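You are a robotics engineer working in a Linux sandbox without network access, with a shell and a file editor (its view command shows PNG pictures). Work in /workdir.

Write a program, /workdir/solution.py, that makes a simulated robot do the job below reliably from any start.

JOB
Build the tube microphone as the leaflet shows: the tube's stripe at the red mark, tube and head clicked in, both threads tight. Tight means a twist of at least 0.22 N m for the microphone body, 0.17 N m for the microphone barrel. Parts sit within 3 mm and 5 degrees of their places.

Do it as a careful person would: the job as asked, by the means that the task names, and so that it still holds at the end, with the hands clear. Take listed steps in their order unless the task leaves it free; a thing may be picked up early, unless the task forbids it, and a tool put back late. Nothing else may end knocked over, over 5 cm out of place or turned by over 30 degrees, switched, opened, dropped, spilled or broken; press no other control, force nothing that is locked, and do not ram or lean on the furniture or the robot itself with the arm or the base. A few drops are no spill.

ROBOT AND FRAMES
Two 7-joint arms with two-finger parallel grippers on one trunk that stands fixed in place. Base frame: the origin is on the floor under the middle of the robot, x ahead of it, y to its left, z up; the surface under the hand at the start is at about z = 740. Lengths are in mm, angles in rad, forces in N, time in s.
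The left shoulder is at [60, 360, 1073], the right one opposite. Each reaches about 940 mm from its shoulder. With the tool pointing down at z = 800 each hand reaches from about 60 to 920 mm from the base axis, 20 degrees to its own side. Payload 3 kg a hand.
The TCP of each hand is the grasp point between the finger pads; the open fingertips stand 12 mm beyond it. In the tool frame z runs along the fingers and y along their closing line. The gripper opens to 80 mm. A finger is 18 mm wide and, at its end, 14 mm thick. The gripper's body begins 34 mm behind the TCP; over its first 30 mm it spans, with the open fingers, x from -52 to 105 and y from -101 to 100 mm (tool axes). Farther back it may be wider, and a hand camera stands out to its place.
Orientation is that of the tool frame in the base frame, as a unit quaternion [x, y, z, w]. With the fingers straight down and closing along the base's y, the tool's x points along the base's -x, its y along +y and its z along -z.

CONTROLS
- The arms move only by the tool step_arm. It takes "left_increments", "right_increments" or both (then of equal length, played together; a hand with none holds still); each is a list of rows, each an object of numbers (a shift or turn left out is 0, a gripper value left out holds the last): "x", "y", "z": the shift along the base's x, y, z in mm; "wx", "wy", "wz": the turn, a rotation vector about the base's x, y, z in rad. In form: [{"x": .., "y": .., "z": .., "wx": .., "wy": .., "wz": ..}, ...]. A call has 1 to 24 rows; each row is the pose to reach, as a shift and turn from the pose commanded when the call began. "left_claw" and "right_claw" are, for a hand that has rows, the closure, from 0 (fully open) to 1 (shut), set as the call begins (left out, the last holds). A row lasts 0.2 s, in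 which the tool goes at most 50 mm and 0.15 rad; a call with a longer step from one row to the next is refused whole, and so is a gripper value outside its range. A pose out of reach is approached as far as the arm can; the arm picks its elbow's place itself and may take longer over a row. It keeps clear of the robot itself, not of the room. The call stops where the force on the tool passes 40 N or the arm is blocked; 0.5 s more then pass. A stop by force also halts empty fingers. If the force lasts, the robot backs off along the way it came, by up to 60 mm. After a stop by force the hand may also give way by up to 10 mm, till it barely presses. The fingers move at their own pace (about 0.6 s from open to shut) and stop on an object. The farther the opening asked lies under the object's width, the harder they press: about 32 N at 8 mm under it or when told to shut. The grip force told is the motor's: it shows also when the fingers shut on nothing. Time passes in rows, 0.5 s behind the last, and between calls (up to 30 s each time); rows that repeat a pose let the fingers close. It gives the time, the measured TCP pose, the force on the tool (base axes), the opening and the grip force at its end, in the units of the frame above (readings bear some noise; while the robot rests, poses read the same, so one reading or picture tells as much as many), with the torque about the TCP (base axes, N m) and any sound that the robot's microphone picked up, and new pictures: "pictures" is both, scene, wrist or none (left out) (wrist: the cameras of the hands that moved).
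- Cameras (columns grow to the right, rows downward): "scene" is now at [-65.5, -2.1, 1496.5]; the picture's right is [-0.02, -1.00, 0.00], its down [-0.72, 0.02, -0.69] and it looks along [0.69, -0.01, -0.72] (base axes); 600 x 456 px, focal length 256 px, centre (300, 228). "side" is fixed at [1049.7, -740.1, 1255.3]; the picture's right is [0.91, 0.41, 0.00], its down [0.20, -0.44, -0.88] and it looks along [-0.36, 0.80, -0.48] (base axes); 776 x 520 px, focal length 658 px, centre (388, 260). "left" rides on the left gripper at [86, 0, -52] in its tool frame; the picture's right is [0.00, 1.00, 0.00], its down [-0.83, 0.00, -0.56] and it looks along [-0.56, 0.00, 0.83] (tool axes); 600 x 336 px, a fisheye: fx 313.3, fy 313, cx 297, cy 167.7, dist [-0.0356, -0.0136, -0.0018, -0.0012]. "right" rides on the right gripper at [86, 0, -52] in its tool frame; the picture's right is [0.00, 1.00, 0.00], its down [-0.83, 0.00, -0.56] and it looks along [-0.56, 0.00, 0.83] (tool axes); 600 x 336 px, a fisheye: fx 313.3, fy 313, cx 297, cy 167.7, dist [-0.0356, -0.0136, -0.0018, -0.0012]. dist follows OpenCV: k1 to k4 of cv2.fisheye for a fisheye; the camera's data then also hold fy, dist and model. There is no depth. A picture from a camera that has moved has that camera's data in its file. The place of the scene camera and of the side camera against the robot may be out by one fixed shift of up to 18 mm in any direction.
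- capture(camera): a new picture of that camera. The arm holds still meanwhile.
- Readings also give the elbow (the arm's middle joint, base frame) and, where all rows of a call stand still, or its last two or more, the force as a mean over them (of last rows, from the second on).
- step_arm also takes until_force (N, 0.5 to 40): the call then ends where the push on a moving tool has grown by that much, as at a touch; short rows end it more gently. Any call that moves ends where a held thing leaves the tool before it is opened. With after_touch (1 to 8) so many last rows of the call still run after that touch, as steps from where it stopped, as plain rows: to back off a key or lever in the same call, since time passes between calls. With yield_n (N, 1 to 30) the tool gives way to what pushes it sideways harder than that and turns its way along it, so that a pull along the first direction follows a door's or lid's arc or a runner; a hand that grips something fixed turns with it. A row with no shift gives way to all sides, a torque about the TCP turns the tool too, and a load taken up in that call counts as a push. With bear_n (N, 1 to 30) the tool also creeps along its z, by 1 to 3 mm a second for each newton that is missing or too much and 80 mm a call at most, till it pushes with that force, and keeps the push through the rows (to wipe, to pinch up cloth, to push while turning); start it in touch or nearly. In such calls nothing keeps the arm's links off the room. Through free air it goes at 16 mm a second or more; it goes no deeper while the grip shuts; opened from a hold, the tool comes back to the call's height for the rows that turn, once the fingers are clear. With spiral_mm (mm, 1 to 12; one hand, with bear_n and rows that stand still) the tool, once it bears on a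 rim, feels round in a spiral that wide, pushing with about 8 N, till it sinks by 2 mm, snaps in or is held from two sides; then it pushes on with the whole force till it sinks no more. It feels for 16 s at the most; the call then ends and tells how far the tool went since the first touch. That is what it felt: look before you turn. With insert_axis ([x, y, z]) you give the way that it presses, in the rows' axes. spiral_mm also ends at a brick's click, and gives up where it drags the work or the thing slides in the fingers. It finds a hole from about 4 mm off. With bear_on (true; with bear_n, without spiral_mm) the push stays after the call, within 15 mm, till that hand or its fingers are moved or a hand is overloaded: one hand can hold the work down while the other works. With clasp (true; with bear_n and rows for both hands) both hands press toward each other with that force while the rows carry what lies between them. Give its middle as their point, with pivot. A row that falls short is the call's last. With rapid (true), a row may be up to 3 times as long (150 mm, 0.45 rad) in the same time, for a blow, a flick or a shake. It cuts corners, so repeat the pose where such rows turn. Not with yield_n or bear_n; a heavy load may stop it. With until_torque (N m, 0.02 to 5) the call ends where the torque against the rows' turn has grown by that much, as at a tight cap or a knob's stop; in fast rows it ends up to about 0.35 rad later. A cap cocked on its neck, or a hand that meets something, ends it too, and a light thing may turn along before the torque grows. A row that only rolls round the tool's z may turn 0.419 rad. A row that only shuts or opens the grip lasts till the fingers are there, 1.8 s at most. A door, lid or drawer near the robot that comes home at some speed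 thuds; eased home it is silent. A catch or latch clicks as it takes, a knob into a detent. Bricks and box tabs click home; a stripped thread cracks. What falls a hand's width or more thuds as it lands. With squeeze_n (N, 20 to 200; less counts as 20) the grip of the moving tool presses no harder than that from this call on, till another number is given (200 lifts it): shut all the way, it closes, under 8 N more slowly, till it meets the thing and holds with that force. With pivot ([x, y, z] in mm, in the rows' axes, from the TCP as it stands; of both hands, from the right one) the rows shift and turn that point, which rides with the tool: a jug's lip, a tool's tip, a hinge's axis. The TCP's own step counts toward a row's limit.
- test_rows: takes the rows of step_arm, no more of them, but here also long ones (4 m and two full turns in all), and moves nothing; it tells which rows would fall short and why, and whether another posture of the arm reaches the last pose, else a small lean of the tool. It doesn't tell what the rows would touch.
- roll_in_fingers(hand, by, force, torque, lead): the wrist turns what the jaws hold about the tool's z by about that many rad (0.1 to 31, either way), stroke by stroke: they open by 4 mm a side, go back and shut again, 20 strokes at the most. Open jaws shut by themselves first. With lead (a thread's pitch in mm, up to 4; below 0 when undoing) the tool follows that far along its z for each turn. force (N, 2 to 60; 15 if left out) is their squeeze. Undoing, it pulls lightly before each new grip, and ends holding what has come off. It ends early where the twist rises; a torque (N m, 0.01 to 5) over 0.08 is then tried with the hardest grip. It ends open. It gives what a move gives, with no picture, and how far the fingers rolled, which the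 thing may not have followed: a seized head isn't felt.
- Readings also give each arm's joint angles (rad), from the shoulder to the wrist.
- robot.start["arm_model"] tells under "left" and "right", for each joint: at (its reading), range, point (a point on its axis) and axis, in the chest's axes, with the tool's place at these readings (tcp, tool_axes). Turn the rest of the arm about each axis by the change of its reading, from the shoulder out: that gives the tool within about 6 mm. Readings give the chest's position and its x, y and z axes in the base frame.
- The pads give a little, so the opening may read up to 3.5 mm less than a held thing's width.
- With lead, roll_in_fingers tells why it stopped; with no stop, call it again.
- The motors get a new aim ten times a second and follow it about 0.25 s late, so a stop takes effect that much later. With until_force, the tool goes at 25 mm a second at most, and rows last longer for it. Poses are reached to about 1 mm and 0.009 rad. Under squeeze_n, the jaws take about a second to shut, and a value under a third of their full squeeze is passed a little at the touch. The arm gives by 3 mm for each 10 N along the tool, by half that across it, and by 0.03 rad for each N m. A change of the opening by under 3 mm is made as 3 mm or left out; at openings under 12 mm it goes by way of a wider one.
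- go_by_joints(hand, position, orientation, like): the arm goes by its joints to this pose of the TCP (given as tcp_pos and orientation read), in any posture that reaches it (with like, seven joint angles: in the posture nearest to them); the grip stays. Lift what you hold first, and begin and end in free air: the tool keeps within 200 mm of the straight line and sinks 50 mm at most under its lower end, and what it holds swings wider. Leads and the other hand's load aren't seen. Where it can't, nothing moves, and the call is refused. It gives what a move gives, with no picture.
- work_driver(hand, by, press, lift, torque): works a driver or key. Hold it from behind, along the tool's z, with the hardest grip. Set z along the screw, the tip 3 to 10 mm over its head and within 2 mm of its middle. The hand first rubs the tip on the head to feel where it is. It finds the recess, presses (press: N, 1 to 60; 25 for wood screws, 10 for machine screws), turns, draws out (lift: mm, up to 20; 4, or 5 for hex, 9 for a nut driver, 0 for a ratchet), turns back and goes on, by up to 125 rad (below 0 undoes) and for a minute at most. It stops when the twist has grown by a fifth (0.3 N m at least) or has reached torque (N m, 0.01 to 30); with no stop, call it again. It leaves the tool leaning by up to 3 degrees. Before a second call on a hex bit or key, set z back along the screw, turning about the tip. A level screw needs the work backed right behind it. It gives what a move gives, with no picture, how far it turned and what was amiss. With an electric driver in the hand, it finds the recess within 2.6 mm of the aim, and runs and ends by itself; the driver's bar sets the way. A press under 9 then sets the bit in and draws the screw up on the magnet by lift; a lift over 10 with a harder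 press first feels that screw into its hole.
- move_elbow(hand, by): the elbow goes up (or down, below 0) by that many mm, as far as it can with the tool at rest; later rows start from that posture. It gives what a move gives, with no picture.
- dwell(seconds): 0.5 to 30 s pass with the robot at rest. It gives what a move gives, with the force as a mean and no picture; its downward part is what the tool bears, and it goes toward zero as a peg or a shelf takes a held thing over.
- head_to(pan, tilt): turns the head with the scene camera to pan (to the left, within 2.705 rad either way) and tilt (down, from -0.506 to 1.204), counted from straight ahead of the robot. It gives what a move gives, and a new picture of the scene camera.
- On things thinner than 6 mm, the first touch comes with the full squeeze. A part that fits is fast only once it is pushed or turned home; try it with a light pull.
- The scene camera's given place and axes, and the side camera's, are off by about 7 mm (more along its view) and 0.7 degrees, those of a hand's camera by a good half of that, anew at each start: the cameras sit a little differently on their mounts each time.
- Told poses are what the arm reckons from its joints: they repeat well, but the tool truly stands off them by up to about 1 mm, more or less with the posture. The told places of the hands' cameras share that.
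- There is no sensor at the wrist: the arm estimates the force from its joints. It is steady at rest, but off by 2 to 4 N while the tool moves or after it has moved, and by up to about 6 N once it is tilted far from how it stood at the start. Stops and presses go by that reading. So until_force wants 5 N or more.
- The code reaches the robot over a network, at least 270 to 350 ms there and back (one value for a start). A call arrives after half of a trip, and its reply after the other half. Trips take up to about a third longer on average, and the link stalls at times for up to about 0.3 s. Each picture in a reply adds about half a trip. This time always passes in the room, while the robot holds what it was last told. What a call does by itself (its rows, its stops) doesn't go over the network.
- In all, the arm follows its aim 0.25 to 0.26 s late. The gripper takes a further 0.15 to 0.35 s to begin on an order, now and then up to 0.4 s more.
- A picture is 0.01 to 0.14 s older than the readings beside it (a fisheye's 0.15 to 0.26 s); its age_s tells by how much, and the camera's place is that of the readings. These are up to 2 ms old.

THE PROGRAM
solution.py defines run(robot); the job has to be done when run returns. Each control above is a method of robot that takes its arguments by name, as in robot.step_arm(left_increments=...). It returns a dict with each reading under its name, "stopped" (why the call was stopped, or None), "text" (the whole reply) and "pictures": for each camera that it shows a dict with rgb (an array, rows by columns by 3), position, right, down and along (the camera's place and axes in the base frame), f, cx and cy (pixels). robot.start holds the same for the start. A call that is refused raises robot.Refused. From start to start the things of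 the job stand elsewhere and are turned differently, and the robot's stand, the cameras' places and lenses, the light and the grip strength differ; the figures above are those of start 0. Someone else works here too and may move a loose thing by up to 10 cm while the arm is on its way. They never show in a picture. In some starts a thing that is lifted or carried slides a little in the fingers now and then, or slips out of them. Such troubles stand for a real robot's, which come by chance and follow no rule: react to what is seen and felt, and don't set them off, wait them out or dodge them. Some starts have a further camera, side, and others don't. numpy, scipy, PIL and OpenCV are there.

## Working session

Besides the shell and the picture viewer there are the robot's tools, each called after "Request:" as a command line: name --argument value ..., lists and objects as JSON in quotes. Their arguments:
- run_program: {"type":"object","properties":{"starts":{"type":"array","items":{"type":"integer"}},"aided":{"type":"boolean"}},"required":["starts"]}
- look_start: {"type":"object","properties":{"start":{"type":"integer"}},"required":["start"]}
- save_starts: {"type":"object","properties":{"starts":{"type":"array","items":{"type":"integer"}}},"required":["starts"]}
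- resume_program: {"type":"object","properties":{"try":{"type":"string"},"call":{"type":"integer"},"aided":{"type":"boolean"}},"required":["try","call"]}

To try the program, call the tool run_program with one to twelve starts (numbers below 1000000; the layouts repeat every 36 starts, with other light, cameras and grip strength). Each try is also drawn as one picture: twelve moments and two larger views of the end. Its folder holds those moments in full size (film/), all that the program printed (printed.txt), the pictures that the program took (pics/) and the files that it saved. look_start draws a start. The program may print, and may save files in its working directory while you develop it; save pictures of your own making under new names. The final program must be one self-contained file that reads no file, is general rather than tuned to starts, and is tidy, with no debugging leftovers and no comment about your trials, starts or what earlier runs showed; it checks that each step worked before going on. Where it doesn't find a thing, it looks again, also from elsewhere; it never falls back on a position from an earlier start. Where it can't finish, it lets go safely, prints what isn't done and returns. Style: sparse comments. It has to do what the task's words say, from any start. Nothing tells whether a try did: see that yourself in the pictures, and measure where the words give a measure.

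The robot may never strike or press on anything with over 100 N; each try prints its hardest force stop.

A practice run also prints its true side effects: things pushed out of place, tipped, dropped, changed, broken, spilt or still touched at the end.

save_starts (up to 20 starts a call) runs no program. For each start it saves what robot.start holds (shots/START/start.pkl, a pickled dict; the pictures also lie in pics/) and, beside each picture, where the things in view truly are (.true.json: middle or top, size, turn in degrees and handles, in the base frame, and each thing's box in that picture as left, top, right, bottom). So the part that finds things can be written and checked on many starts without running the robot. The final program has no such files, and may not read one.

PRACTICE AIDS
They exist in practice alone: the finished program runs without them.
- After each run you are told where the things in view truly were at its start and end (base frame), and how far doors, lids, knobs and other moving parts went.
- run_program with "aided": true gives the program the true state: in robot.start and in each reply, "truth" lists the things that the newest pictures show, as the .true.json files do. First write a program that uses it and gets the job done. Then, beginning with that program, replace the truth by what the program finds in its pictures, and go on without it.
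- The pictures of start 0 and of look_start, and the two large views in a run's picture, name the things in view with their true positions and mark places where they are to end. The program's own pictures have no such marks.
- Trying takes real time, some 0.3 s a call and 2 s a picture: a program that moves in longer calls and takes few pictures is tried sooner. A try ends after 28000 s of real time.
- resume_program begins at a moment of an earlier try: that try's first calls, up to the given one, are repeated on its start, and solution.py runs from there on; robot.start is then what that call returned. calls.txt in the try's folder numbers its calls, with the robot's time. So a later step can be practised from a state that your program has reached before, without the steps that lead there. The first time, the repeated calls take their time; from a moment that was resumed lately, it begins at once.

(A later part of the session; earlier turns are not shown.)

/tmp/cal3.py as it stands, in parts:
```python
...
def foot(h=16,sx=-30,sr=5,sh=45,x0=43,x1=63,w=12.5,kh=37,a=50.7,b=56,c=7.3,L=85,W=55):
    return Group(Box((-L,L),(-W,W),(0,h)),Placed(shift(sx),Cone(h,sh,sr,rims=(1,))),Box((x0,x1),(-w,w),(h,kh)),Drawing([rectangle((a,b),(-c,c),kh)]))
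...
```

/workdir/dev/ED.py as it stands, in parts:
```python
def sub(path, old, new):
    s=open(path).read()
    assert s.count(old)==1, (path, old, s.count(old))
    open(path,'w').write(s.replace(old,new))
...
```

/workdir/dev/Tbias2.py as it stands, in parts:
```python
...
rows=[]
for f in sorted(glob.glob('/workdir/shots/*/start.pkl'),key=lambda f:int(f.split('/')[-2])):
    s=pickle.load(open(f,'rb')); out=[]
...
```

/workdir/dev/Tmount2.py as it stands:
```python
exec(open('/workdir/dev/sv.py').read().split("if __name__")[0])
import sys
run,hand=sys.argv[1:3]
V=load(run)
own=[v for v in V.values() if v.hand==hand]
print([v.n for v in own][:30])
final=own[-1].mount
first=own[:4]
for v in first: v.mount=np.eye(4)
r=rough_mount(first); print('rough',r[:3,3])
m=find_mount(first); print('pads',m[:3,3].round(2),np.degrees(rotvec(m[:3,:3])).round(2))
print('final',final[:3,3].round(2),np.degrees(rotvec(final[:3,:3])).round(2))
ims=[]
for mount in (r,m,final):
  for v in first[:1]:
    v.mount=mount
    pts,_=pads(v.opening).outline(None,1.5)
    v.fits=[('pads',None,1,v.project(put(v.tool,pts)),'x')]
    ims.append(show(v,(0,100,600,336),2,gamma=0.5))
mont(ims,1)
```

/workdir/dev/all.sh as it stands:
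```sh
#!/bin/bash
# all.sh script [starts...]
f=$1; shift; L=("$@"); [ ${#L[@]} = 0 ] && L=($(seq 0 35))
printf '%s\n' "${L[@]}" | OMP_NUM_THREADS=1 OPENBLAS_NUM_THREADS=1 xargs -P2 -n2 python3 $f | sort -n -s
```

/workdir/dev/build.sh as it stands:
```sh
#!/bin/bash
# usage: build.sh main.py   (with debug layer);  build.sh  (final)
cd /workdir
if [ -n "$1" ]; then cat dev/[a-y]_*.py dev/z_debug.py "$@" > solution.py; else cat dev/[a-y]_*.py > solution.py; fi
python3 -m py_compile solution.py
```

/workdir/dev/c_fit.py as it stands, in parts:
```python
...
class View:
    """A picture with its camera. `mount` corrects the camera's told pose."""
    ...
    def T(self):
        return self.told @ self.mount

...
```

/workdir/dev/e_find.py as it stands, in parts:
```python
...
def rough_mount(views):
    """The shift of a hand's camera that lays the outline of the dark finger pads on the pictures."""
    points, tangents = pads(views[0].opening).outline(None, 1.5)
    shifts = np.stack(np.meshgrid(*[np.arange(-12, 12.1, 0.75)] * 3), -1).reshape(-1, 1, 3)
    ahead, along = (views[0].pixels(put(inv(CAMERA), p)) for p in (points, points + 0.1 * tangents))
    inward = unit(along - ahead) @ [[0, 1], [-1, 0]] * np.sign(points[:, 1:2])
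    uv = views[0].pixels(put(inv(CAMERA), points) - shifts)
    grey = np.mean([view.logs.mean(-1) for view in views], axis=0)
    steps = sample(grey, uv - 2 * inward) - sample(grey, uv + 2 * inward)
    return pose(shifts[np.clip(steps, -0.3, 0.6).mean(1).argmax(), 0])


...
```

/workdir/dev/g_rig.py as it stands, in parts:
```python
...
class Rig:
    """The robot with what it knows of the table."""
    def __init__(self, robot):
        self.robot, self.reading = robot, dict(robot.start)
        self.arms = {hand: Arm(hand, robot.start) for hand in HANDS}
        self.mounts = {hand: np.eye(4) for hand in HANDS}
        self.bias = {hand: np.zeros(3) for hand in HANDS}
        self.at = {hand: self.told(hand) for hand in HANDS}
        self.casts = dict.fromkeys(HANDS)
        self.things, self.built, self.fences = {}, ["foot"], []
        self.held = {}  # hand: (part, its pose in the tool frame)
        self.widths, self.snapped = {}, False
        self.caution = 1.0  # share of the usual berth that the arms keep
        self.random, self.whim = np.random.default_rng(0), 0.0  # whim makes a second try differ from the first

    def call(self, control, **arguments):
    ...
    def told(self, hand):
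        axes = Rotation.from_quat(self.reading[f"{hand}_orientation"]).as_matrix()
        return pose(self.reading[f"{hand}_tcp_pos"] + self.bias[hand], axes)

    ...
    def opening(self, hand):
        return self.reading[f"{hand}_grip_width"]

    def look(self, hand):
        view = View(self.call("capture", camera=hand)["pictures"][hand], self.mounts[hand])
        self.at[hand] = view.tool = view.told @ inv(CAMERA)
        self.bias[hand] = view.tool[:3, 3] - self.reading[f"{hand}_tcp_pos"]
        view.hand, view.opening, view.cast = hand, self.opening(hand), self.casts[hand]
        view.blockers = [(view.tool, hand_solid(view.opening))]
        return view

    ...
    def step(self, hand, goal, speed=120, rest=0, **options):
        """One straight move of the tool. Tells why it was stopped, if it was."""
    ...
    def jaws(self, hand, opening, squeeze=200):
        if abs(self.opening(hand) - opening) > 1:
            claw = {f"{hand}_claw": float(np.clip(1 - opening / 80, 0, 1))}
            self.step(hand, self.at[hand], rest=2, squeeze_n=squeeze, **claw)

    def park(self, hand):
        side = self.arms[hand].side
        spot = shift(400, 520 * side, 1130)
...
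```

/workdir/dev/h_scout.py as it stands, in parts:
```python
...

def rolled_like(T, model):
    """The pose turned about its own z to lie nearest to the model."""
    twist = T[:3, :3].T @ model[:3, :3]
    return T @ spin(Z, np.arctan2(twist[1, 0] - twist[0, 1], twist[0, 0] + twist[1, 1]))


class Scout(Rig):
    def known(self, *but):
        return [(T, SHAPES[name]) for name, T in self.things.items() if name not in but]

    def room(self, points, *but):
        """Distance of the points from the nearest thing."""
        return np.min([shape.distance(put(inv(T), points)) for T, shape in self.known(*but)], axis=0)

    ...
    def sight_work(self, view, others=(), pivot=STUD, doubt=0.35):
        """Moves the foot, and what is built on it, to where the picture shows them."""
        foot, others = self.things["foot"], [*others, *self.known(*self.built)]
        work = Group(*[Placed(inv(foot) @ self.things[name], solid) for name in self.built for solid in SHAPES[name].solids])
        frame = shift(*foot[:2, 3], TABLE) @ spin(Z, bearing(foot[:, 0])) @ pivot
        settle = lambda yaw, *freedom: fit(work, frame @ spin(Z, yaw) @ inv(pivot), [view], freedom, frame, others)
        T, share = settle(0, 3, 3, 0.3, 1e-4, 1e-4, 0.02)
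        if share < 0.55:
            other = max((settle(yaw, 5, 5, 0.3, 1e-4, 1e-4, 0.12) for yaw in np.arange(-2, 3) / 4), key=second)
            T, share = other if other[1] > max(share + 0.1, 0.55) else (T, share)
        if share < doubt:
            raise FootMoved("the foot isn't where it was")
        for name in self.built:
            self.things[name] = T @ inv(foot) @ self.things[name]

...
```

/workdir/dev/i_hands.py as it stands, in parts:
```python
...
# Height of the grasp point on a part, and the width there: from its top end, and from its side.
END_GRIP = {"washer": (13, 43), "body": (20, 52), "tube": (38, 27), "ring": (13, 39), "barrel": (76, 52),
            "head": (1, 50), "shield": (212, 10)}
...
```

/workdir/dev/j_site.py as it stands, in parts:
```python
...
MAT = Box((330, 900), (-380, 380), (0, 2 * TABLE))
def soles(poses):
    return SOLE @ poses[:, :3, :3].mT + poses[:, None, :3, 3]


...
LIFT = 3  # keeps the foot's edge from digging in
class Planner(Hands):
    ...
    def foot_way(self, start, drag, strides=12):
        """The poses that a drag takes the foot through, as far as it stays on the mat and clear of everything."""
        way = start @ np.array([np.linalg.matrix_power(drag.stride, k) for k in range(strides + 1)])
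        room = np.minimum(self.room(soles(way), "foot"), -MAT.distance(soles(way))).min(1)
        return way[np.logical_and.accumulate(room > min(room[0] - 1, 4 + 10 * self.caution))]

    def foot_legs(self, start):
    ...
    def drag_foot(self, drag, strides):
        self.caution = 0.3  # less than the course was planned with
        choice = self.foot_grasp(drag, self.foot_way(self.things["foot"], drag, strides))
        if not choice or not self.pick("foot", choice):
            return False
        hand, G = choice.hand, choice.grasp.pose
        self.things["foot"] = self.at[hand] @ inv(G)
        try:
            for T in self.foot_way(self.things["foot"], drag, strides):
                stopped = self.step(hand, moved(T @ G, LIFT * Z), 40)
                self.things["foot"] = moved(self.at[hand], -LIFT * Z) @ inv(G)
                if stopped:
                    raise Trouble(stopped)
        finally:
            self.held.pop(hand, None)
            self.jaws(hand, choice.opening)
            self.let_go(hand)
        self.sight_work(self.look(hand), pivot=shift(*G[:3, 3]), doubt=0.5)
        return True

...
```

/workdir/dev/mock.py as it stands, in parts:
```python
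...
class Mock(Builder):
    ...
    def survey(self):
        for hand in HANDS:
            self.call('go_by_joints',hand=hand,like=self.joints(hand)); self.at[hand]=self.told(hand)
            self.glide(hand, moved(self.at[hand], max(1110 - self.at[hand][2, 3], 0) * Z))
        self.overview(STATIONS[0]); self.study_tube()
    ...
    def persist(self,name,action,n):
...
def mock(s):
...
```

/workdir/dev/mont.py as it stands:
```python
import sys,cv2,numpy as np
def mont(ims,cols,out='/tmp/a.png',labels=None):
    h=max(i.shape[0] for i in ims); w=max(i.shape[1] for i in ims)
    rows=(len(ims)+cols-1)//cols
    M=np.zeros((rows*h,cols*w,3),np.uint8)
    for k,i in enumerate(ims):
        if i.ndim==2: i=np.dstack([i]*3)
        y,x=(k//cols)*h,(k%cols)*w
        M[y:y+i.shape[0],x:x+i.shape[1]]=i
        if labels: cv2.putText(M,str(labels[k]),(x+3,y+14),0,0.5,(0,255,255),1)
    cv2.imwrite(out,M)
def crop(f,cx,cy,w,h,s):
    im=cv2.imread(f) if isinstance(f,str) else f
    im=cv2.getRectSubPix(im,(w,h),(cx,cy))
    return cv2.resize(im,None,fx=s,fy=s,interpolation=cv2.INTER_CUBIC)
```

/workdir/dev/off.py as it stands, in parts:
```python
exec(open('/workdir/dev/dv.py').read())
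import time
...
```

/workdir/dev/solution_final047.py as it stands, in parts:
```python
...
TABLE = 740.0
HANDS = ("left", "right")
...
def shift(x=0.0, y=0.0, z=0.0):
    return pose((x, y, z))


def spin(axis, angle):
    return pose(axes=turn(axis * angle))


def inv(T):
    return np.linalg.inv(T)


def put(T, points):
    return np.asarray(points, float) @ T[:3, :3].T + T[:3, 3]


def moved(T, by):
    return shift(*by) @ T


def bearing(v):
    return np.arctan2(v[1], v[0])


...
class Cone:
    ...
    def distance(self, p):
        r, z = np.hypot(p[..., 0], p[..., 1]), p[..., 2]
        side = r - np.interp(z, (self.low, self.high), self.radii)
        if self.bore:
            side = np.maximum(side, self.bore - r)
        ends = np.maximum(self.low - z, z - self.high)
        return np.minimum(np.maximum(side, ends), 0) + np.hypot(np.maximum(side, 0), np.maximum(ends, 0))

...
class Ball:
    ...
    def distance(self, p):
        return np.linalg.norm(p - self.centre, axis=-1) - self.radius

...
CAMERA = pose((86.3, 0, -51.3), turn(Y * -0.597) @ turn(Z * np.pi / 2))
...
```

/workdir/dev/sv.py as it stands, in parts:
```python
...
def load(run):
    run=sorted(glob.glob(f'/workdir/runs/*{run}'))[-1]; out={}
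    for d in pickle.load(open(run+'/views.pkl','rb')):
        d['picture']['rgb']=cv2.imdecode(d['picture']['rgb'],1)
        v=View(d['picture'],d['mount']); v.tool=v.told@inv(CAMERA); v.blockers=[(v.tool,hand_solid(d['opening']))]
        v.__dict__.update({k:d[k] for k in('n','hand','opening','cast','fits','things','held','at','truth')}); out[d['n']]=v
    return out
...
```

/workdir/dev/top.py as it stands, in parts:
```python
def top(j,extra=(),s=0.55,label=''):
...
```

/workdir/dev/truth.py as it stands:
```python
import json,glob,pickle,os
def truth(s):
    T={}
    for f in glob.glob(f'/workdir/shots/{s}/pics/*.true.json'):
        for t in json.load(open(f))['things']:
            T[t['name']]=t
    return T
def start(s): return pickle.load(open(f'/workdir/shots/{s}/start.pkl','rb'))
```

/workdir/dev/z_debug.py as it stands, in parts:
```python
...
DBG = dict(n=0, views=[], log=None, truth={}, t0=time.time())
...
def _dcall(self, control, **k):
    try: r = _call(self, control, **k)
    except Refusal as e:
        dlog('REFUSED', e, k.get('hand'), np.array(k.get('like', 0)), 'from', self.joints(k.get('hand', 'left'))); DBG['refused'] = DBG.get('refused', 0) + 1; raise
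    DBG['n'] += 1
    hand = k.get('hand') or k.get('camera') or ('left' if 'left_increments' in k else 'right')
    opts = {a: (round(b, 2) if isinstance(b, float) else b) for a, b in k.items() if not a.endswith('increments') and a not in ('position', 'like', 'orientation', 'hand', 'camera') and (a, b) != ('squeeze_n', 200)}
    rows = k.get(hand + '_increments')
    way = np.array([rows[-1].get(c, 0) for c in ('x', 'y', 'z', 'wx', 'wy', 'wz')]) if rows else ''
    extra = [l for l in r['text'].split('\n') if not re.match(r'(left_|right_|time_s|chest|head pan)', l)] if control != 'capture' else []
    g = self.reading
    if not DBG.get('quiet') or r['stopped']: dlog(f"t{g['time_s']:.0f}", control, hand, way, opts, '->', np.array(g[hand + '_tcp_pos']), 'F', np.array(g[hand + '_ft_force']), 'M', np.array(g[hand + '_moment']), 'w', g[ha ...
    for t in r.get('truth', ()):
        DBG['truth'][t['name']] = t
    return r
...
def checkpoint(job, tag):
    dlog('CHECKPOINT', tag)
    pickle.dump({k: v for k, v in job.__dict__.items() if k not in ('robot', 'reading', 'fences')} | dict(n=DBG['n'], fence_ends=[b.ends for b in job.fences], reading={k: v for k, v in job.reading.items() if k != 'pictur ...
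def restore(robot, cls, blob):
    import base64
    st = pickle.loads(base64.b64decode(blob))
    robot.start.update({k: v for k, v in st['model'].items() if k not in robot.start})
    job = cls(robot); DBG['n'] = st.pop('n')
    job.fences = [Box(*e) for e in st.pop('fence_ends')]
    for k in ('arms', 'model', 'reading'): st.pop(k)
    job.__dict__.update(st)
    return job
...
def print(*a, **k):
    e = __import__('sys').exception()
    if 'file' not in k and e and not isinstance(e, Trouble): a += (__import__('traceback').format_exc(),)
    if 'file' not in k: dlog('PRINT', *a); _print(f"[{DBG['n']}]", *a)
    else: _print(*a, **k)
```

```bash
cd /workdir/dev; cat > /tmp/e.py <<'E'
from ED import *
sub('g_rig.py','''        self.at = {hand: self.told(hand) for hand in HANDS}
''','''        self.at = {hand: self.told(hand) for hand in HANDS}
        self.ahead = {hand: self.camera_ahead(hand) for hand in HANDS}
''')
sub('g_rig.py','''    def look(self, hand):
        view = View(self.call("capture", camera=hand)["pictures"][hand], self.mounts[hand])
''','''    def camera_ahead(self, hand):
        """How far along its view a hand's camera is told to stand from its usual place. Under a millimetre is noise."""
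        place = put(inv(self.at[hand]), self.reading["pictures"][hand]["position"])
        ahead = (place[2] - CAMERA[2, 3]) / CAMERA[2, 2]
        return ahead * (abs(ahead) > 1)

    def look(self, hand):
        picture = self.call("capture", camera=hand)["pictures"][hand]
        position = picture["position"] - self.ahead[hand] * np.array(picture["along"])
        view = View({**picture, "position": position}, self.mounts[hand])
''')
sub('g_rig.py','''        if abs(self.opening(hand) - opening) > 1:
            claw = {f"{hand}_claw": float(np.clip(1 - opening / 80, 0, 1))}
            self.step(hand, self.at[hand], rest=2, squeeze_n=squeeze, **claw)
''','''        claw = {f"{hand}_claw": float(np.clip(1 - opening / 80, 0, 1))}
        for _ in range(4 if abs(self.opening(hand) - opening) > 1 else 0):  # a stop by force undoes the order
            if not self.step(hand, self.at[hand], rest=2, squeeze_n=squeeze, **claw):
                break
''')
sub('i_hands.py','"washer": (13, 43), "body"','"washer": (14.5, 43), "body"')
sub('h_scout.py','''def rolled_like(T, model):''','''def level(T):
    """The pose set flat on the table."""
    return shift(*T[:2, 3], TABLE) @ spin(Z, bearing(T[:, 0]))


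def rolled_like(T, model):''')
sub('h_scout.py','frame = shift(*foot[:2, 3], TABLE) @ spin(Z, bearing(foot[:, 0])) @ pivot','frame = level(foot) @ pivot')
sub('j_site.py','self.things["foot"] = moved(self.at[hand], -LIFT * Z) @ inv(G)','self.things["foot"] = level(self.at[hand] @ inv(G))')
sub('j_site.py','''        room = np.minimum(self.room(soles(way), "foot"), -MAT.distance(soles(way))).min(1)
        return way[np.logical_and.accumulate(room > min(room[0] - 1, 4 + 10 * self.caution))]
''','''        points = soles(way)
        rooms = np.min([-MAT.distance(points), *(shape.distance(put(inv(T), points)) for T, shape in self.known("foot"))], axis=-1)
        clear = rooms > np.minimum(rooms[:, :1] - 1, 4 + 10 * self.caution)
        return way[np.logical_and.accumulate(clear.all(0))]
''')
sub('e_find.py','np.arange(-12, 12.1, 0.75)] * 3','np.arange(-15, 15.1, 0.75)] * 3')
sub('z_debug.py','''    job = cls(robot); DBG''','''    cls.camera_ahead = lambda s, h: 0
    job = cls(robot); DBG''')
E
python3 /tmp/e.py; cat off.py | head -40; python3 - <<'E'
exec(open('/workdir/dev/dv.py').read())
class R: pass
out=[]
for f in sorted(glob.glob('/workdir/shots/*/start.pkl'),key=lambda f:int(f.split('/')[-2])):
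    r=R(); r.start=pickle.load(open(f,'rb')); j=Rig(r)
    raw=[(put(inv(j.at[h]), r.start["pictures"][h]["position"])[2]-CAMERA[2,3])/CAMERA[2,2] for h in HANDS]
    out+=raw
    if any(j.ahead.values()): print(f,j.ahead)
print(np.sort(out).round(2))
E
```

```text
exec(open('/workdir/dev/dv.py').read())
import time
class R:
    Refused=Exception
def world(s):
    r=R(); r.start=start(s); j=Hands(r); t=truth(s)
    for n in('foot','washer','ring','leaflet','body'):
        if NAMES[n] in t: j.things[n]=tpose(t[NAMES[n]])
    j.things['shield']=tpose(t[NAMES['shield']])@shift(z=2); j.things['rack']=j.things['shield']@shift(-62,0,-2)@spin(Z,np.pi)
    for n,mid,dy in(('tube',22,-61),('barrel',52,180),('head',-11,180)):
        k=t[NAMES[n]]; h=pickle.load(open('/workdir/dev/headings.pkl','rb')).get((s,n),d2r(k['yaw']+dy))
        j.things[n]=lie(*k['centre'],h,d2r(k['tilt']))@shift(z=-mid)
    return j
if __name__=='__main__':
  for s in range(int(sys.argv[1]),36,2):
    j=world(s); out=[]; t0=time.time()
    for n in('foot','washer','body','tube','ring','barrel','head','shield'):
        c=j.choose(n,side_grasps(n) if n in SIDE_GRIP else end_grasps(n))
        if not c and n in ROUND:
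            c=j.choose(n,any_grasps(n,j.things[n])); k='fetch'
            if not c: c=j.choose(n,any_grasps(n,j.things[n]),8); k='TIGHT'
            out.append(f"{n} {k} w{c.grasp.width} {c.grasp.cost:.2f}" if c else n+' NONE')
        elif not c: out.append(n+' NONE')
        elif n=='shield' and c.grasp.cost>0: out.append(f"{n} {c.grasp.cost:.2f}")
        if n!='foot': del j.things[n]
    if out: print(s,round(time.time()-t0),' | '.join(out),flush=True)Traceback (most recent call last):
  File "/tmp/e.py", line 1, in <module>
    from ED import *
ModuleNotFoundError: No module named 'ED'
Traceback (most recent call last):
  File "<stdin>", line 8, in <module>
AttributeError: 'Rig' object has no attribute 'ahead'. Did you mean: 'held'?
```

```bash
cd /workdir/dev; python3 - < /tmp/e.py;  python3 - <<'E'
exec(open('/workdir/dev/dv.py').read())
class R: pass
out=[]
for f in sorted(glob.glob('/workdir/shots/*/start.pkl'),key=lambda f:int(f.split('/')[-2])):
    r=R(); r.start=pickle.load(open(f,'rb')); j=Rig(r)
    raw=[(put(inv(j.at[h]), r.start["pictures"][h]["position"])[2]-CAMERA[2,3])/CAMERA[2,2] for h in HANDS]
    out+=raw
    if any(j.ahead.values()): print(f,j.ahead)
print(np.sort(out).round(2))
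E
grep -n "LIFT" [a-y]_*.py; python3 Tmount2.py 055_start339 right;  python3 Tmount2.py 055_start313 left
```

```text
/workdir/shots/5/start.pkl {'left': np.float64(2.3814224412440046), 'right': np.float64(-0.0)}
/workdir/shots/339/start.pkl {'left': np.float64(0.0), 'right': np.float64(5.441184373834761)}
[-0.85 -0.6  -0.6  -0.6  -0.52 -0.48 -0.48 -0.48 -0.48 -0.48 -0.45 -0.36 -0.36 -0.36 -0.36 -0.36 -0.36 -0.36 -0.36 -0.36 -0.36 -0.27 -0.24 -0.24 -0.24 -0.24 -0.24 -0.24
 -0.24 -0.21 -0.21 -0.21 -0.21 -0.21 -0.16 -0.15 -0.15 -0.15 -0.12 -0.12 -0.12 -0.12 -0.12 -0.12 -0.12 -0.12 -0.12 -0.12 -0.12 -0.12 -0.12 -0.12 -0.12 -0.12 -0.12 -0.12
 -0.12 -0.12 -0.12 -0.12 -0.12 -0.12 -0.12 -0.07 -0.03 -0.03 -0.03 -0.   -0.   -0.   -0.   -0.    0.    0.    0.    0.    0.    0.    0.    0.    0.    0.    0.    0.
  0.    0.    0.03  0.03  0.03  0.12  0.12  0.12  0.12  0.12  0.12  0.12  0.21  0.21  0.21  0.24  0.24  0.24  0.33  0.33  0.36  0.36  0.36  0.36  0.36  0.97  2.38  5.44]
j_site.py:33:LIFT = 3  # keeps the foot's edge from digging in
j_site.py:135:                stopped = self.step(hand, moved(T @ G, LIFT * Z), 40)
[17, 19, 22, 24, 126, 128, 131, 135, 139, 142, 162, 165, 168, 172, 183, 186, 195, 209, 219, 222, 232, 256, 274, 276, 278, 287, 290, 311, 314, 318]
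rough [  6.     1.5  -11.25]
pads [  5.75   1.48 -11.78] [-0.01  0.13  0.25]
final [  5.67   0.97 -11.69] [-0.26  0.16  0.18]
[5, 8, 11, 13, 32, 35, 45, 47, 49, 55, 58, 61, 71, 74, 77, 79, 168, 170, 177, 208, 210, 212, 218, 253, 256, 261, 287, 289, 296, 305]
rough [  0.75   3.   -11.25]
pads [  0.86   2.88 -11.63] [-0.04  0.09  0.12]
final [  0.85   2.36 -11.31] [-0.34  0.12  0.16]
```

```bash
cd /workdir/dev; FOOT=1 ./all.sh mock.py 2>&1 | cut -c1-260
```

```text
 0 9 48 d23.0(6s) | Bs+5 | d1.0(2s)
 1 8 54 d22.9(5s) | Bt-2 | Bs+3 | d0.0(2s)
 2 3 27 d0.0(2s)
 3 16 90 d23.0(3s) | Bs+5 | Bt-2 | d2.0(9s) | Bt-2 | Bs+12 | d0.0(2s)
 4 47 111 d21.3(4s) | Ss-2 | Bt-8 | d4.0(24s) | Bs+3 | d1.0(15s) | St-1 | Bt-3 | d0.0(2s)
 5 2 21 d1.0(2s)
 6 3 22 d0.0(2s)
 7 2 25 d0.0(1s)
 8 2 21 d0.0(2s)
 9 9 60 d21.9(6s) | Bt-5 | Bs+3 | d0.0(2s)
10 2 27 d0.0(2s)
11 3 21 d0.0(2s)
12 4 22 d1.0(3s)
13 3 22 d0.0(2s)
14 2 23 d0.0(1s)
15 25 44 d22.3(16s) | Bt-4 | d4.0(8s)
16 30 69 d20.0(12s) | Bt-10 | Bs-7 | d2.0(17s)
17 3 29 d0.0(2s)
18 9 39 d20.0(6s) | Bt-4 | d0.0(2s)
19 11 41 d20.0(8s) | Bt+4 | d1.0(2s)
20 9 56 d23.0(3s) | Bt+1 | Bs+5 | d2.0(5s)
21 14 54 d2.0(11s) | Bs-1 | Bt-7 | d1.0(2s)
22 3 25 d2.0(2s)
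23 2 28 d0.0(1s)
24 49 36 d20.0(15s) | Ss-2 | d2.0(32s)
25 2 22 d1.0(2s)
26 21 57 d2.0(18s) | Bt-2 | St-7 | d1.0(2s)
27 4 22 d0.0(3s)
28 3 21 d0.0(2s)
29 7 57 d20.0(4s) | St+3 | Bt-2 | d0.0(2s)
30 11 41 d20.0(8s) | Bs-1 | d2.0(2s)
31 12 39 d1.0(9s) | Bs+2 | d0.0(2s)
32 9 52 d21.5(4s) | Bt-10 | d3.0(3s)
33 3 25 d0.0(2s)
34 4 23 d1.0(3s)
35 12 48 d2.0(9s) | St-8 | d0.0(2s)
```

```bash
cd /workdir/dev; python3 mock.py 15 | cut -c1-400; for s in 1 2 3 4; do SEED=$s OMP_NUM_THREADS=1 python3 mock.py 15 | cut -c1-400 & [ $((s%2)) = 0 ] && wait; done; cat top.py; python3 - <<'E'
import sys; sys.argv=['x']
exec(open('/workdir/dev/mock.py').read().split("if __name__=='__main__':\n  for s")[0])
j=mock(15); a=top(j,(),0.8,'before'); j.survey(); j.persist('foot',j.place_foot,4); b=top(j,(),0.8,'after'); cv2.imwrite('/tmp/a.png',np.hstack([a,b]))
E
```

```text
15 41 345 d22.3(16s) | Bt-4 | d4.0(9s) | fetch washer | fetch body | fetch tube | fetch head
15 39 349 d22.4(14s) | Bt-7 | d4.0(8s) | fetch washer | fetch body | fetch tube | fetch head
15 39 349 d22.4(16s) | Bt-7 | d4.0(6s) | fetch washer | daring washer | fetch body | fetch tube | fetch head
15 39 355 d22.4(15s) | Bt-7 | d4.0(6s) | fetch washer | fetch body | fetch tube | fetch head
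15 40 346 d22.3(16s) | Bt-4 | d4.0(7s) | fetch washer | fetch body | fetch tube | fetch head
def top(j,extra=(),s=0.55,label=''):
    W,H=int(1300*s),int(800*s); im=np.full((H,W,3),255,np.uint8)
    xs=1050-np.arange(H)/s; ys=650-np.arange(W)/s
    px=lambda p:(int((650-p[1])*s),int((1050-p[0])*s))
    for h in HANDS: cv2.circle(im,px(j.arms[h].shoulder),int(745*s),(200,200,255),1)
    cols=dict(foot=(60,60,60),washer=(0,0,0),body=(0,160,200),tube=(200,0,200),ring=(0,0,255),barrel=(160,160,120),head=(255,100,0),shield=(0,120,0),rack=(80,150,220),leaflet=(210,210,210))
    for n,T in sorted(j.things.items(),key=lambda k:k[0] not in('leaflet','rack','foot')):
        for so in SHAPES[n].solids:
            so=so.solid if isinstance(so,Plain) and np.allclose(so.T,np.eye(4)) else so
            if isinstance(so,Plain): so=Placed(so.T,so.solid)
            p=put(T,so.outline(put(inv(T),T[:3,3]+(1,1,3000)),4)[0])
            if len(p)>2: cv2.fillConvexPoly(im,cv2.convexHull(np.array([px(q) for q in p])),cols[n] if not(n=='foot' and getattr(so,'colour','')=='steel') else (255,255,255))
    for T in extra: cv2.polylines(im,[np.array([px(q) for q in put(T,rectangle((-85,85),(-55,55),0))])],True,(0,180,0),1); cv2.circle(im,px(put(T@STUD,(0,0,0))),3,(0,180,0),-1)
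    cv2.putText(im,label,(5,25),0,0.8,(0,0,0),2)
    return im
```

View /tmp/a.png

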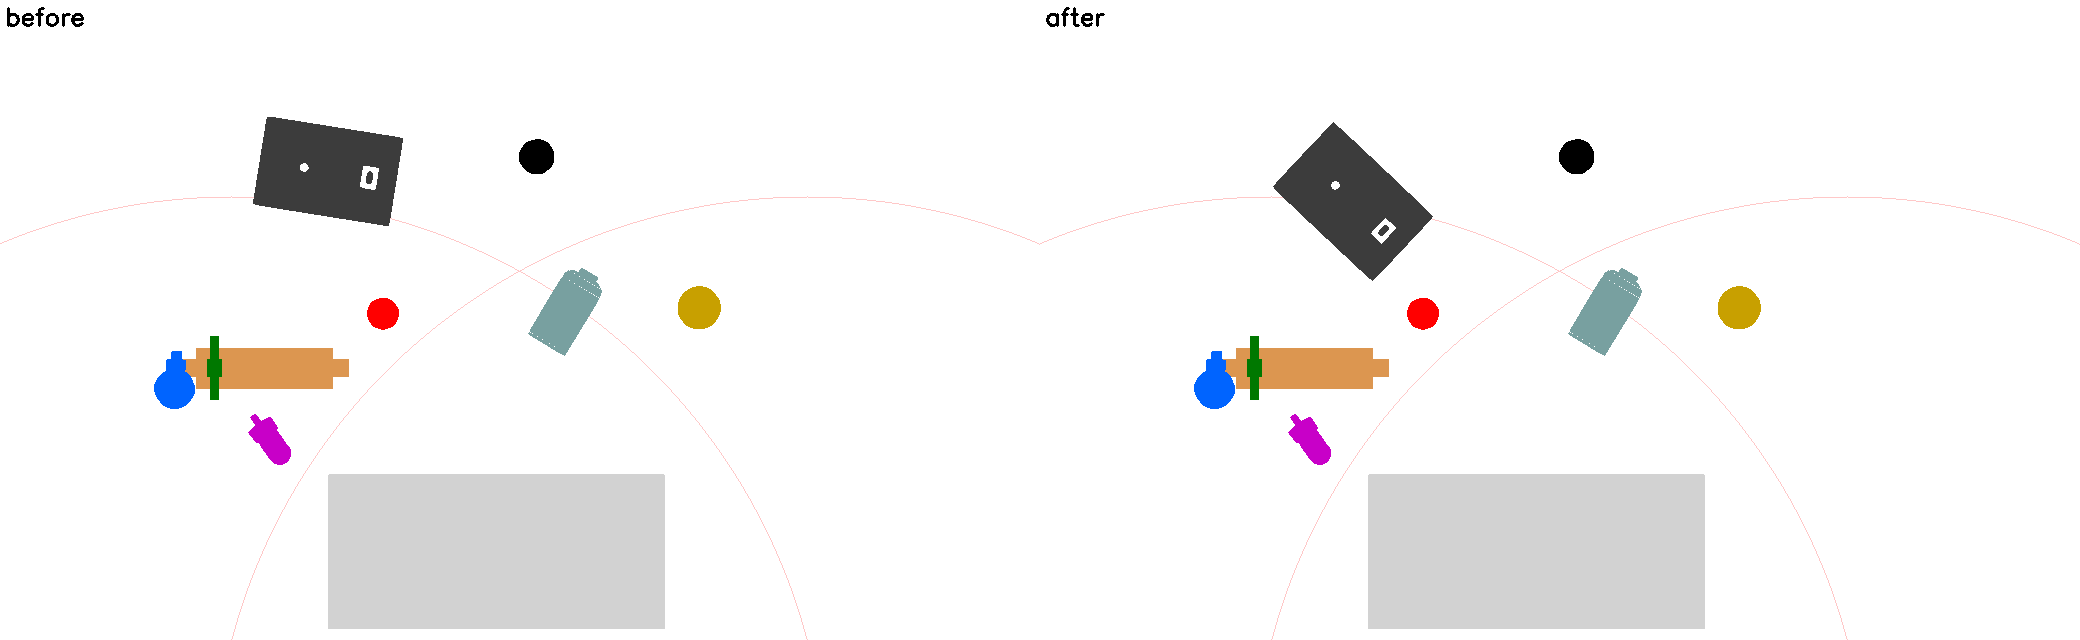

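```bash
cd /workdir; cat dev/main.py; dev/build.sh dev/main.py; python3 -c "import ast;ast.parse(open('solution.py').read())"; wc -l solution.py
```

```text
_run = run
def run(robot):
    try: _run(robot)
    finally: dump()
2136 solution.py
```

Request:
run_program --starts '[339,322,303,5,323,324,325,326,327,328,329,330]' --aided true

```text
start 339: the program ran to its end; ended at 1215 s after 533 calls; force stops 0; side effects: none; picture: runs/057_start339/film.png
truly, at the start (base frame, mm): microphone foot middle [836.0, 240.0, 762.0], turned -99.0 degrees; shock washer middle [854.0, -20.0, 747.0], turned -85.0 degrees; tube damper ring middle [658.0, 171.0, 746.0], turned 71.0 degrees; pop shield middle [590.0, 382.0, 852.0], turned 90.0 degrees; microphone body middle [665.0, -224.0, 764.0], turned -9.0 degrees; microphone tube middle [501.0, 313.0, 756.0], turned -90.0 degrees; microphone barrel middle [664.0, -59.0, 766.0], turned 149.0 degrees; capsule head middle [575.0, 431.0, 765.0], turned -3.0 degrees; leaflet middle [361.0, 30.0, 873.0], turned 90.0 degrees
truly, at the end (base frame, mm): microphone foot middle [774.0, 286.0, 762.0], turned -163.0 degrees; shock washer middle [803.0, 295.0, 766.0], turned -71.0 degrees; tube damper ring middle [802.0, 295.0, 844.0], turned 82.0 degrees; pop shield middle [724.0, 271.0, 871.0], turned 18.0 degrees; microphone body middle [802.0, 295.0, 797.0], turned 53.0 degrees; microphone tube middle [802.0, 295.0, 843.0], turned 54.0 degrees; microphone barrel middle [802.0, 295.0, 851.0], turned -53.0 degrees; capsule head middle [802.0, 295.0, 928.0], turned -23.0 degrees; drum head middle [440.0, -605.0, 809.0], turned -90.0 degrees
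[112] Trouble with the body: the body isn't where it was.
[339] Trouble with the ring: the ring doesn't sit in its place.
[533] The microphone is built.
[533] calls 533 real 1480

start 322: the program ran to its end; ended at 850 s after 359 calls; force stops 0; side effects: none; picture: runs/057_start322/film.png
truly, at the start (base frame, mm): microphone foot middle [692.0, -119.0, 762.0], turned -18.0 degrees; shock washer middle [533.0, -235.0, 747.0], turned 26.0 degrees; tube damper ring middle [584.0, 9.0, 746.0], turned 122.0 degrees; pop shield middle [710.0, -482.0, 852.0], turned -90.0 degrees; microphone body middle [431.0, -165.0, 764.0], turned -33.0 degrees; microphone tube middle [743.0, -324.0, 756.0], turned -177.0 degrees; microphone barrel middle [582.0, 129.0, 766.0], turned 67.0 degrees; capsule head middle [594.0, -351.0, 770.0], turned -112.0 degrees
truly, at the end (base frame, mm): microphone foot middle [691.0, -118.0, 762.0], turned -19.0 degrees; shock washer middle [662.0, -109.0, 766.0], turned 37.0 degrees; tube damper ring middle [663.0, -109.0, 844.0], turned 114.0 degrees; pop shield middle [740.0, -135.0, 871.0], turned -19.0 degrees; microphone body middle [663.0, -109.0, 797.0], turned -82.0 degrees; microphone tube middle [663.0, -109.0, 843.0], turned -83.0 degrees; microphone barrel middle [663.0, -109.0, 851.0], turned 68.0 degrees; capsule head middle [662.0, -109.0, 928.0], turned -158.0 degrees; leaflet middle [541.0, 790.0, 873.0], turned 90.0 degrees
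[359] The microphone is built.
[359] calls 359 real 1215

start 303: the program ran to its end; ended at 1159 s after 527 calls; force stops 0; side effects: none; picture: runs/057_start303/film.png
truly, at the start (base frame, mm): microphone foot middle [836.0, 240.0, 762.0], turned -99.0 degrees; shock washer middle [854.0, -21.0, 747.0], turned -85.0 degrees; tube damper ring middle [658.0, 171.0, 746.0], turned 71.0 degrees; pop shield middle [590.0, 382.0, 852.0], turned 90.0 degrees; microphone body middle [665.0, -224.0, 764.0], turned -9.0 degrees; microphone tube middle [501.0, 313.0, 756.0], turned -90.0 degrees; microphone barrel middle [664.0, -60.0, 766.0], turned 149.0 degrees; capsule head middle [575.0, 431.0, 765.0], turned -3.0 degrees; leaflet middle [361.0, 30.0, 873.0], turned 90.0 degrees
truly, at the end (base frame, mm): microphone foot middle [777.0, 283.0, 762.0], turned -159.0 degrees; shock washer middle [805.0, 293.0, 766.0], turned -66.0 degrees; tube damper ring middle [805.0, 293.0, 844.0], turned 90.0 degrees; pop shield middle [728.0, 265.0, 871.0], turned 20.0 degrees; microphone body middle [805.0, 293.0, 797.0], turned 45.0 degrees; microphone tube middle [805.0, 293.0, 843.0], turned 47.0 degrees; microphone barrel middle [805.0, 293.0, 851.0], turned -75.0 degrees; capsule head middle [806.0, 293.0, 928.0], turned -17.0 degrees; drum head middle [440.0, -605.0, 809.0], turned -90.0 degrees
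[117] Trouble with the body: the body has slipped out of the fingers.
[527] The microphone is built.
[527] calls 527 real 1406

start 5: the program ran to its end; ended at 927 s after 413 calls; force stops 0; side effects: none; picture: runs/057_start5/film.png
truly, at the start (base frame, mm): microphone foot middle [503.0, -127.0, 762.0], turned 58.0 degrees; shock washer middle [703.0, -38.0, 747.0], turned 117.0 degrees; tube damper ring middle [739.0, -149.0, 746.0], turned -127.0 degrees; pop shield middle [710.0, -382.0, 852.0], turned -90.0 degrees; microphone body middle [360.0, 101.0, 764.0], turned -11.0 degrees; microphone tube middle [553.0, -286.0, 756.0], turned 136.0 degrees; microphone barrel middle [653.0, 95.0, 766.0], turned -76.0 degrees; capsule head middle [695.0, -442.0, 765.0], turned 75.0 degrees
truly, at the end (base frame, mm): microphone foot middle [502.0, -127.0, 762.0], turned 57.0 degrees; shock washer middle [486.0, -152.0, 766.0], turned 176.0 degrees; tube damper ring middle [486.0, -153.0, 844.0], turned -176.0 degrees; pop shield middle [530.0, -83.0, 871.0], turned -122.0 degrees; microphone body middle [486.0, -152.0, 797.0], turned 159.0 degrees; microphone tube middle [486.0, -152.0, 843.0], turned 160.0 degrees; microphone barrel middle [486.0, -152.0, 851.0], turned 153.0 degrees; capsule head middle [486.0, -153.0, 928.0], turned 77.0 degrees
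[210] Trouble with the barrel: the barrel has slipped out of the fingers.
[413] The microphone is built.
[413] calls 413 real 1225

start 323: the program ran to its end; ended at 873 s after 382 calls; force stops 0; side effects: none; picture: runs/057_start323/film.png
truly, at the start (base frame, mm): microphone foot middle [771.0, -119.0, 762.0], turned 102.0 degrees; shock washer middle [658.0, 162.0, 747.0], turned 23.0 degrees; tube damper ring middle [572.0, 256.0, 746.0], turned -87.0 degrees; pop shield middle [590.0, 482.0, 852.0], turned 90.0 degrees; microphone body middle [804.0, 154.0, 764.0], turned 98.0 degrees; microphone tube middle [843.0, 228.0, 756.0], turned -109.0 degrees; microphone barrel middle [620.0, 55.0, 766.0], turned 108.0 degrees; capsule head middle [648.0, 261.0, 765.0], turned -85.0 degrees; drum head middle [440.0, -505.0, 809.0], turned -90.0 degrees; leaflet middle [356.0, 76.0, 873.0], turned 91.0 degrees
truly, at the end (base frame, mm): microphone foot middle [660.0, -93.0, 762.0], turned 43.0 degrees; shock washer middle [638.0, -114.0, 766.0], turned -23.0 degrees; tube damper ring middle [639.0, -114.0, 844.0], turned -99.0 degrees; pop shield middle [698.0, -58.0, 871.0], turned 43.0 degrees; microphone body middle [638.0, -114.0, 797.0], turned 171.0 degrees; microphone tube middle [638.0, -114.0, 843.0], turned 171.0 degrees; microphone barrel middle [638.0, -114.0, 851.0], turned 51.0 degrees; capsule head middle [638.0, -114.0, 929.0], turned -40.0 degrees; drum head middle [440.0, -505.0, 809.0], turned -90.0 degrees; drum shell middle [495.0, -790.0, 790.0], turned -90.0 degrees
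[382] The microphone is built.
[382] calls 382 real 1214

start 324: the program ran to its end; ended at 933 s after 406 calls; force stops 0; side effects: none; picture: runs/057_start324/film.png
truly, at the start (base frame, mm): microphone foot middle [775.0, 28.0, 762.0], turned -165.0 degrees; shock washer middle [643.0, -176.0, 747.0], turned -14.0 degrees; tube damper ring middle [498.0, 58.0, 746.0], turned 52.0 degrees; pop shield middle [590.0, 332.0, 852.0], turned 90.0 degrees; microphone body middle [542.0, -238.0, 764.0], turned 93.0 degrees; microphone tube middle [656.0, 166.0, 756.0], turned -23.0 degrees; microphone barrel middle [692.0, -355.0, 766.0], turned 154.0 degrees; capsule head middle [531.0, 222.0, 760.0], turned -154.0 degrees; leaflet middle [356.0, -42.0, 873.0], turned 90.0 degrees; drum head middle [440.0, -655.0, 809.0], turned -90.0 degrees
truly, at the end (base frame, mm): microphone foot middle [673.0, -1.0, 762.0], turned -165.0 degrees; shock washer middle [702.0, 7.0, 766.0], turned -28.0 degrees; tube damper ring middle [702.0, 7.0, 844.0], turned 3.0 degrees; pop shield middle [623.0, -15.0, 871.0], turned 15.0 degrees; microphone body middle [702.0, 7.0, 797.0], turned 117.0 degrees; microphone tube middle [702.0, 7.0, 843.0], turned 117.0 degrees; microphone barrel middle [702.0, 7.0, 851.0], turned -78.0 degrees; capsule head middle [703.0, 6.0, 928.0], turned -120.0 degrees; drum head middle [440.0, -655.0, 809.0], turned -90.0 degrees
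[405] The microphone is built.
[405] calls 405 real 1268

start 325: the program ran to its end; ended at 887 s after 388 calls; force stops 1, the hardest at 40 N; side effects: none; picture: runs/057_start325/film.png
truly, at the start (base frame, mm): microphone foot middle [753.0, 7.0, 762.0], turned -158.0 degrees; shock washer middle [668.0, -393.0, 747.0], turned -153.0 degrees; tube damper ring middle [492.0, 207.0, 746.0], turned 101.0 degrees; pop shield middle [590.0, 282.0, 852.0], turned 90.0 degrees; microphone body middle [598.0, -80.0, 764.0], turned -50.0 degrees; microphone tube middle [690.0, 137.0, 756.0], turned -44.0 degrees; microphone barrel middle [687.0, -202.0, 766.0], turned 160.0 degrees; capsule head middle [759.0, 164.0, 765.0], turned -96.0 degrees; leaflet middle [367.0, -62.0, 873.0], turned 92.0 degrees
truly, at the end (base frame, mm): microphone foot middle [695.0, 25.0, 762.0], turned -176.0 degrees; shock washer middle [724.0, 27.0, 766.0], turned -118.0 degrees; tube damper ring middle [725.0, 27.0, 844.0], turned 108.0 degrees; pop shield middle [643.0, 21.0, 871.0], turned 4.0 degrees; microphone body middle [725.0, 27.0, 797.0], turned -83.0 degrees; microphone tube middle [725.0, 27.0, 843.0], turned -83.0 degrees; microphone barrel middle [725.0, 27.0, 851.0], turned -83.0 degrees; capsule head middle [725.0, 27.0, 928.0], turned -10.0 degrees; drum head middle [440.0, -705.0, 809.0], turned -90.0 degrees
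[388] The microphone is built.
[388] calls 388 real 1244

start 326: the program ran to its end; ended at 825 s after 349 calls; force stops 0; side effects: none; picture: runs/057_start326/film.png
truly, at the start (base frame, mm): microphone foot middle [572.0, -107.0, 762.0], turned 92.0 degrees; shock washer middle [689.0, -113.0, 747.0], turned 138.0 degrees; tube damper ring middle [818.0, 37.0, 746.0], turned -52.0 degrees; pop shield middle [590.0, 332.0, 852.0], turned 90.0 degrees; microphone body middle [561.0, -361.0, 764.0], turned 109.0 degrees; microphone tube middle [678.0, 135.0, 756.0], turned 149.0 degrees; microphone barrel middle [679.0, -295.0, 766.0], turned 91.0 degrees; capsule head middle [692.0, 242.0, 765.0], turned -179.0 degrees; leaflet middle [368.0, -41.0, 873.0], turned 92.0 degrees; drum head middle [440.0, -655.0, 809.0], turned -90.0 degrees
truly, at the end (base frame, mm): microphone foot middle [571.0, -108.0, 762.0], turned 91.0 degrees; shock washer middle [571.0, -138.0, 766.0], turned 155.0 degrees; tube damper ring middle [571.0, -137.0, 844.0], turned -74.0 degrees; pop shield middle [571.0, -56.0, 871.0], turned 91.0 degrees; microphone body middle [572.0, -138.0, 797.0], turned -35.0 degrees; microphone tube middle [572.0, -138.0, 843.0], turned -35.0 degrees; microphone barrel middle [572.0, -138.0, 851.0], turned -95.0 degrees; capsule head middle [572.0, -138.0, 929.0], turned 47.0 degrees; drum head middle [440.0, -655.0, 809.0], turned -90.0 degrees
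[349] The microphone is built.
[349] calls 349 real 1167

start 327: the program ran to its end; ended at 1069 s after 483 calls; force stops 1, the hardest at 43 N; side effects: none; picture: runs/057_start327/film.png
truly, at the start (base frame, mm): microphone foot middle [852.0, -262.0, 762.0], turned 180.0 degrees; shock washer middle [630.0, -247.0, 747.0], turned 70.0 degrees; tube damper ring middle [752.0, 222.0, 746.0], turned 68.0 degrees; pop shield middle [590.0, 332.0, 852.0], turned 90.0 degrees; microphone body middle [649.0, -13.0, 764.0], turned 39.0 degrees; microphone tube middle [589.0, 117.0, 756.0], turned 115.0 degrees; microphone barrel middle [794.0, -8.0, 766.0], turned -177.0 degrees; capsule head middle [449.0, 326.0, 765.0], turned -52.0 degrees; leaflet middle [363.0, -35.0, 873.0], turned 93.0 degrees
truly, at the end (base frame, mm): microphone foot middle [594.0, -142.0, 762.0], turned 161.0 degrees; shock washer middle [622.0, -152.0, 766.0], turned 85.0 degrees; tube damper ring middle [622.0, -152.0, 844.0], turned 4.0 degrees; pop shield middle [544.0, -126.0, 871.0], turned -18.0 degrees; microphone body middle [622.0, -152.0, 797.0], turned -108.0 degrees; microphone tube middle [622.0, -152.0, 843.0], turned -108.0 degrees; microphone barrel middle [622.0, -152.0, 851.0], turned 56.0 degrees; capsule head middle [622.0, -152.0, 928.0], turned 22.0 degrees; drum head middle [440.0, -655.0, 809.0], turned -90.0 degrees
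[32] Trouble with the foot: the foot isn't where it was.
[166] Trouble with the body: the body has slipped out of the fingers.
[483] The microphone is built.
[483] calls 483 real 1391

start 328: the program ran to its end; ended at 1122 s after 472 calls; force stops 1, the hardest at 40 N; side effects: none; picture: runs/057_start328/film.png
truly, at the start (base frame, mm): microphone foot middle [816.0, 110.0, 762.0], turned -10.0 degrees; shock washer middle [566.0, -84.0, 747.0], turned -119.0 degrees; tube damper ring middle [519.0, 222.0, 746.0], turned -53.0 degrees; pop shield middle [590.0, 432.0, 852.0], turned 90.0 degrees; microphone body middle [783.0, -122.0, 764.0], turned 177.0 degrees; microphone tube middle [765.0, 266.0, 756.0], turned 137.0 degrees; microphone barrel middle [625.0, 90.0, 766.0], turned -77.0 degrees; capsule head middle [508.0, 360.0, 765.0], turned 168.0 degrees; leaflet middle [365.0, 48.0, 873.0], turned 90.0 degrees; drum head middle [440.0, -555.0, 809.0], turned -90.0 degrees
truly, at the end (base frame, mm): microphone foot middle [727.0, 25.0, 762.0], turned -78.0 degrees; shock washer middle [720.0, 54.0, 766.0], turned -122.0 degrees; tube damper ring middle [721.0, 54.0, 844.0], turned -54.0 degrees; pop shield middle [738.0, -26.0, 871.0], turned 102.0 degrees; microphone body middle [721.0, 54.0, 797.0], turned 28.0 degrees; microphone tube middle [721.0, 54.0, 843.0], turned 29.0 degrees; microphone barrel middle [721.0, 54.0, 851.0], turned -78.0 degrees; capsule head middle [721.0, 54.0, 928.0], turned 152.0 degrees; drum head middle [440.0, -555.0, 809.0], turned -90.0 degrees
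[276] Trouble with the ring: the ring doesn't sit in its place.
[472] The microphone is built.
[472] calls 472 real 1461

start 329: the program ran to its end; ended at 1035 s after 470 calls; force stops 0; side effects: none; picture: runs/057_start329/film.png
truly, at the start (base frame, mm): microphone foot middle [503.0, -127.0, 762.0], turned 58.0 degrees; shock washer middle [703.0, -38.0, 747.0], turned 117.0 degrees; tube damper ring middle [739.0, -149.0, 746.0], turned -127.0 degrees; pop shield middle [710.0, -382.0, 852.0], turned -90.0 degrees; microphone body middle [360.0, 101.0, 764.0], turned -11.0 degrees; microphone tube middle [553.0, -286.0, 756.0], turned 136.0 degrees; microphone barrel middle [653.0, 95.0, 766.0], turned -76.0 degrees; capsule head middle [695.0, -442.0, 765.0], turned 75.0 degrees; leaflet middle [927.0, 37.0, 873.0], turned -95.0 degrees
truly, at the end (base frame, mm): microphone foot middle [503.0, -127.0, 762.0], turned 58.0 degrees; shock washer middle [486.0, -152.0, 766.0], turned 150.0 degrees; tube damper ring middle [486.0, -152.0, 844.0], turned -92.0 degrees; pop shield middle [530.0, -83.0, 871.0], turned -122.0 degrees; microphone body middle [486.0, -152.0, 797.0], turned 163.0 degrees; microphone tube middle [486.0, -152.0, 843.0], turned 162.0 degrees; microphone barrel middle [486.0, -152.0, 851.0], turned -109.0 degrees; capsule head middle [487.0, -152.0, 927.0], turned 71.0 degrees
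[109] Trouble with the tube: the tube has slipped out of the fingers.
[263] Trouble with the barrel: the barrel has slipped out of the fingers.
[470] The microphone is built.
[470] calls 470 real 1308

start 330: the program ran to its end; ended at 789 s after 347 calls; force stops 1, the hardest at 41 N; side effects: none; picture: runs/057_start330/film.png
truly, at the start (base frame, mm): microphone foot middle [646.0, 101.0, 762.0], turned 89.0 degrees; shock washer middle [494.0, 227.0, 747.0], turned -143.0 degrees; tube damper ring middle [589.0, -139.0, 746.0], turned 165.0 degrees; pop shield middle [710.0, -382.0, 852.0], turned -90.0 degrees; microphone body middle [440.0, -57.0, 764.0], turned -83.0 degrees; microphone tube middle [705.0, -91.0, 756.0], turned -123.0 degrees; microphone barrel middle [445.0, 113.0, 766.0], turned 99.0 degrees; capsule head middle [506.0, -150.0, 765.0], turned -169.0 degrees
truly, at the end (base frame, mm): microphone foot middle [645.0, 100.0, 762.0], turned 88.0 degrees; shock washer middle [644.0, 70.0, 766.0], turned -154.0 degrees; tube damper ring middle [644.0, 70.0, 844.0], turned -175.0 degrees; pop shield middle [646.0, 152.0, 871.0], turned -92.0 degrees; microphone body middle [644.0, 70.0, 797.0], turned 110.0 degrees; microphone tube middle [644.0, 70.0, 843.0], turned 109.0 degrees; microphone barrel middle [644.0, 70.0, 851.0], turned 65.0 degrees; capsule head middle [645.0, 70.0, 928.0], turned 76.0 degrees
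[345] The microphone is built.
[345] calls 345 real 1139
```

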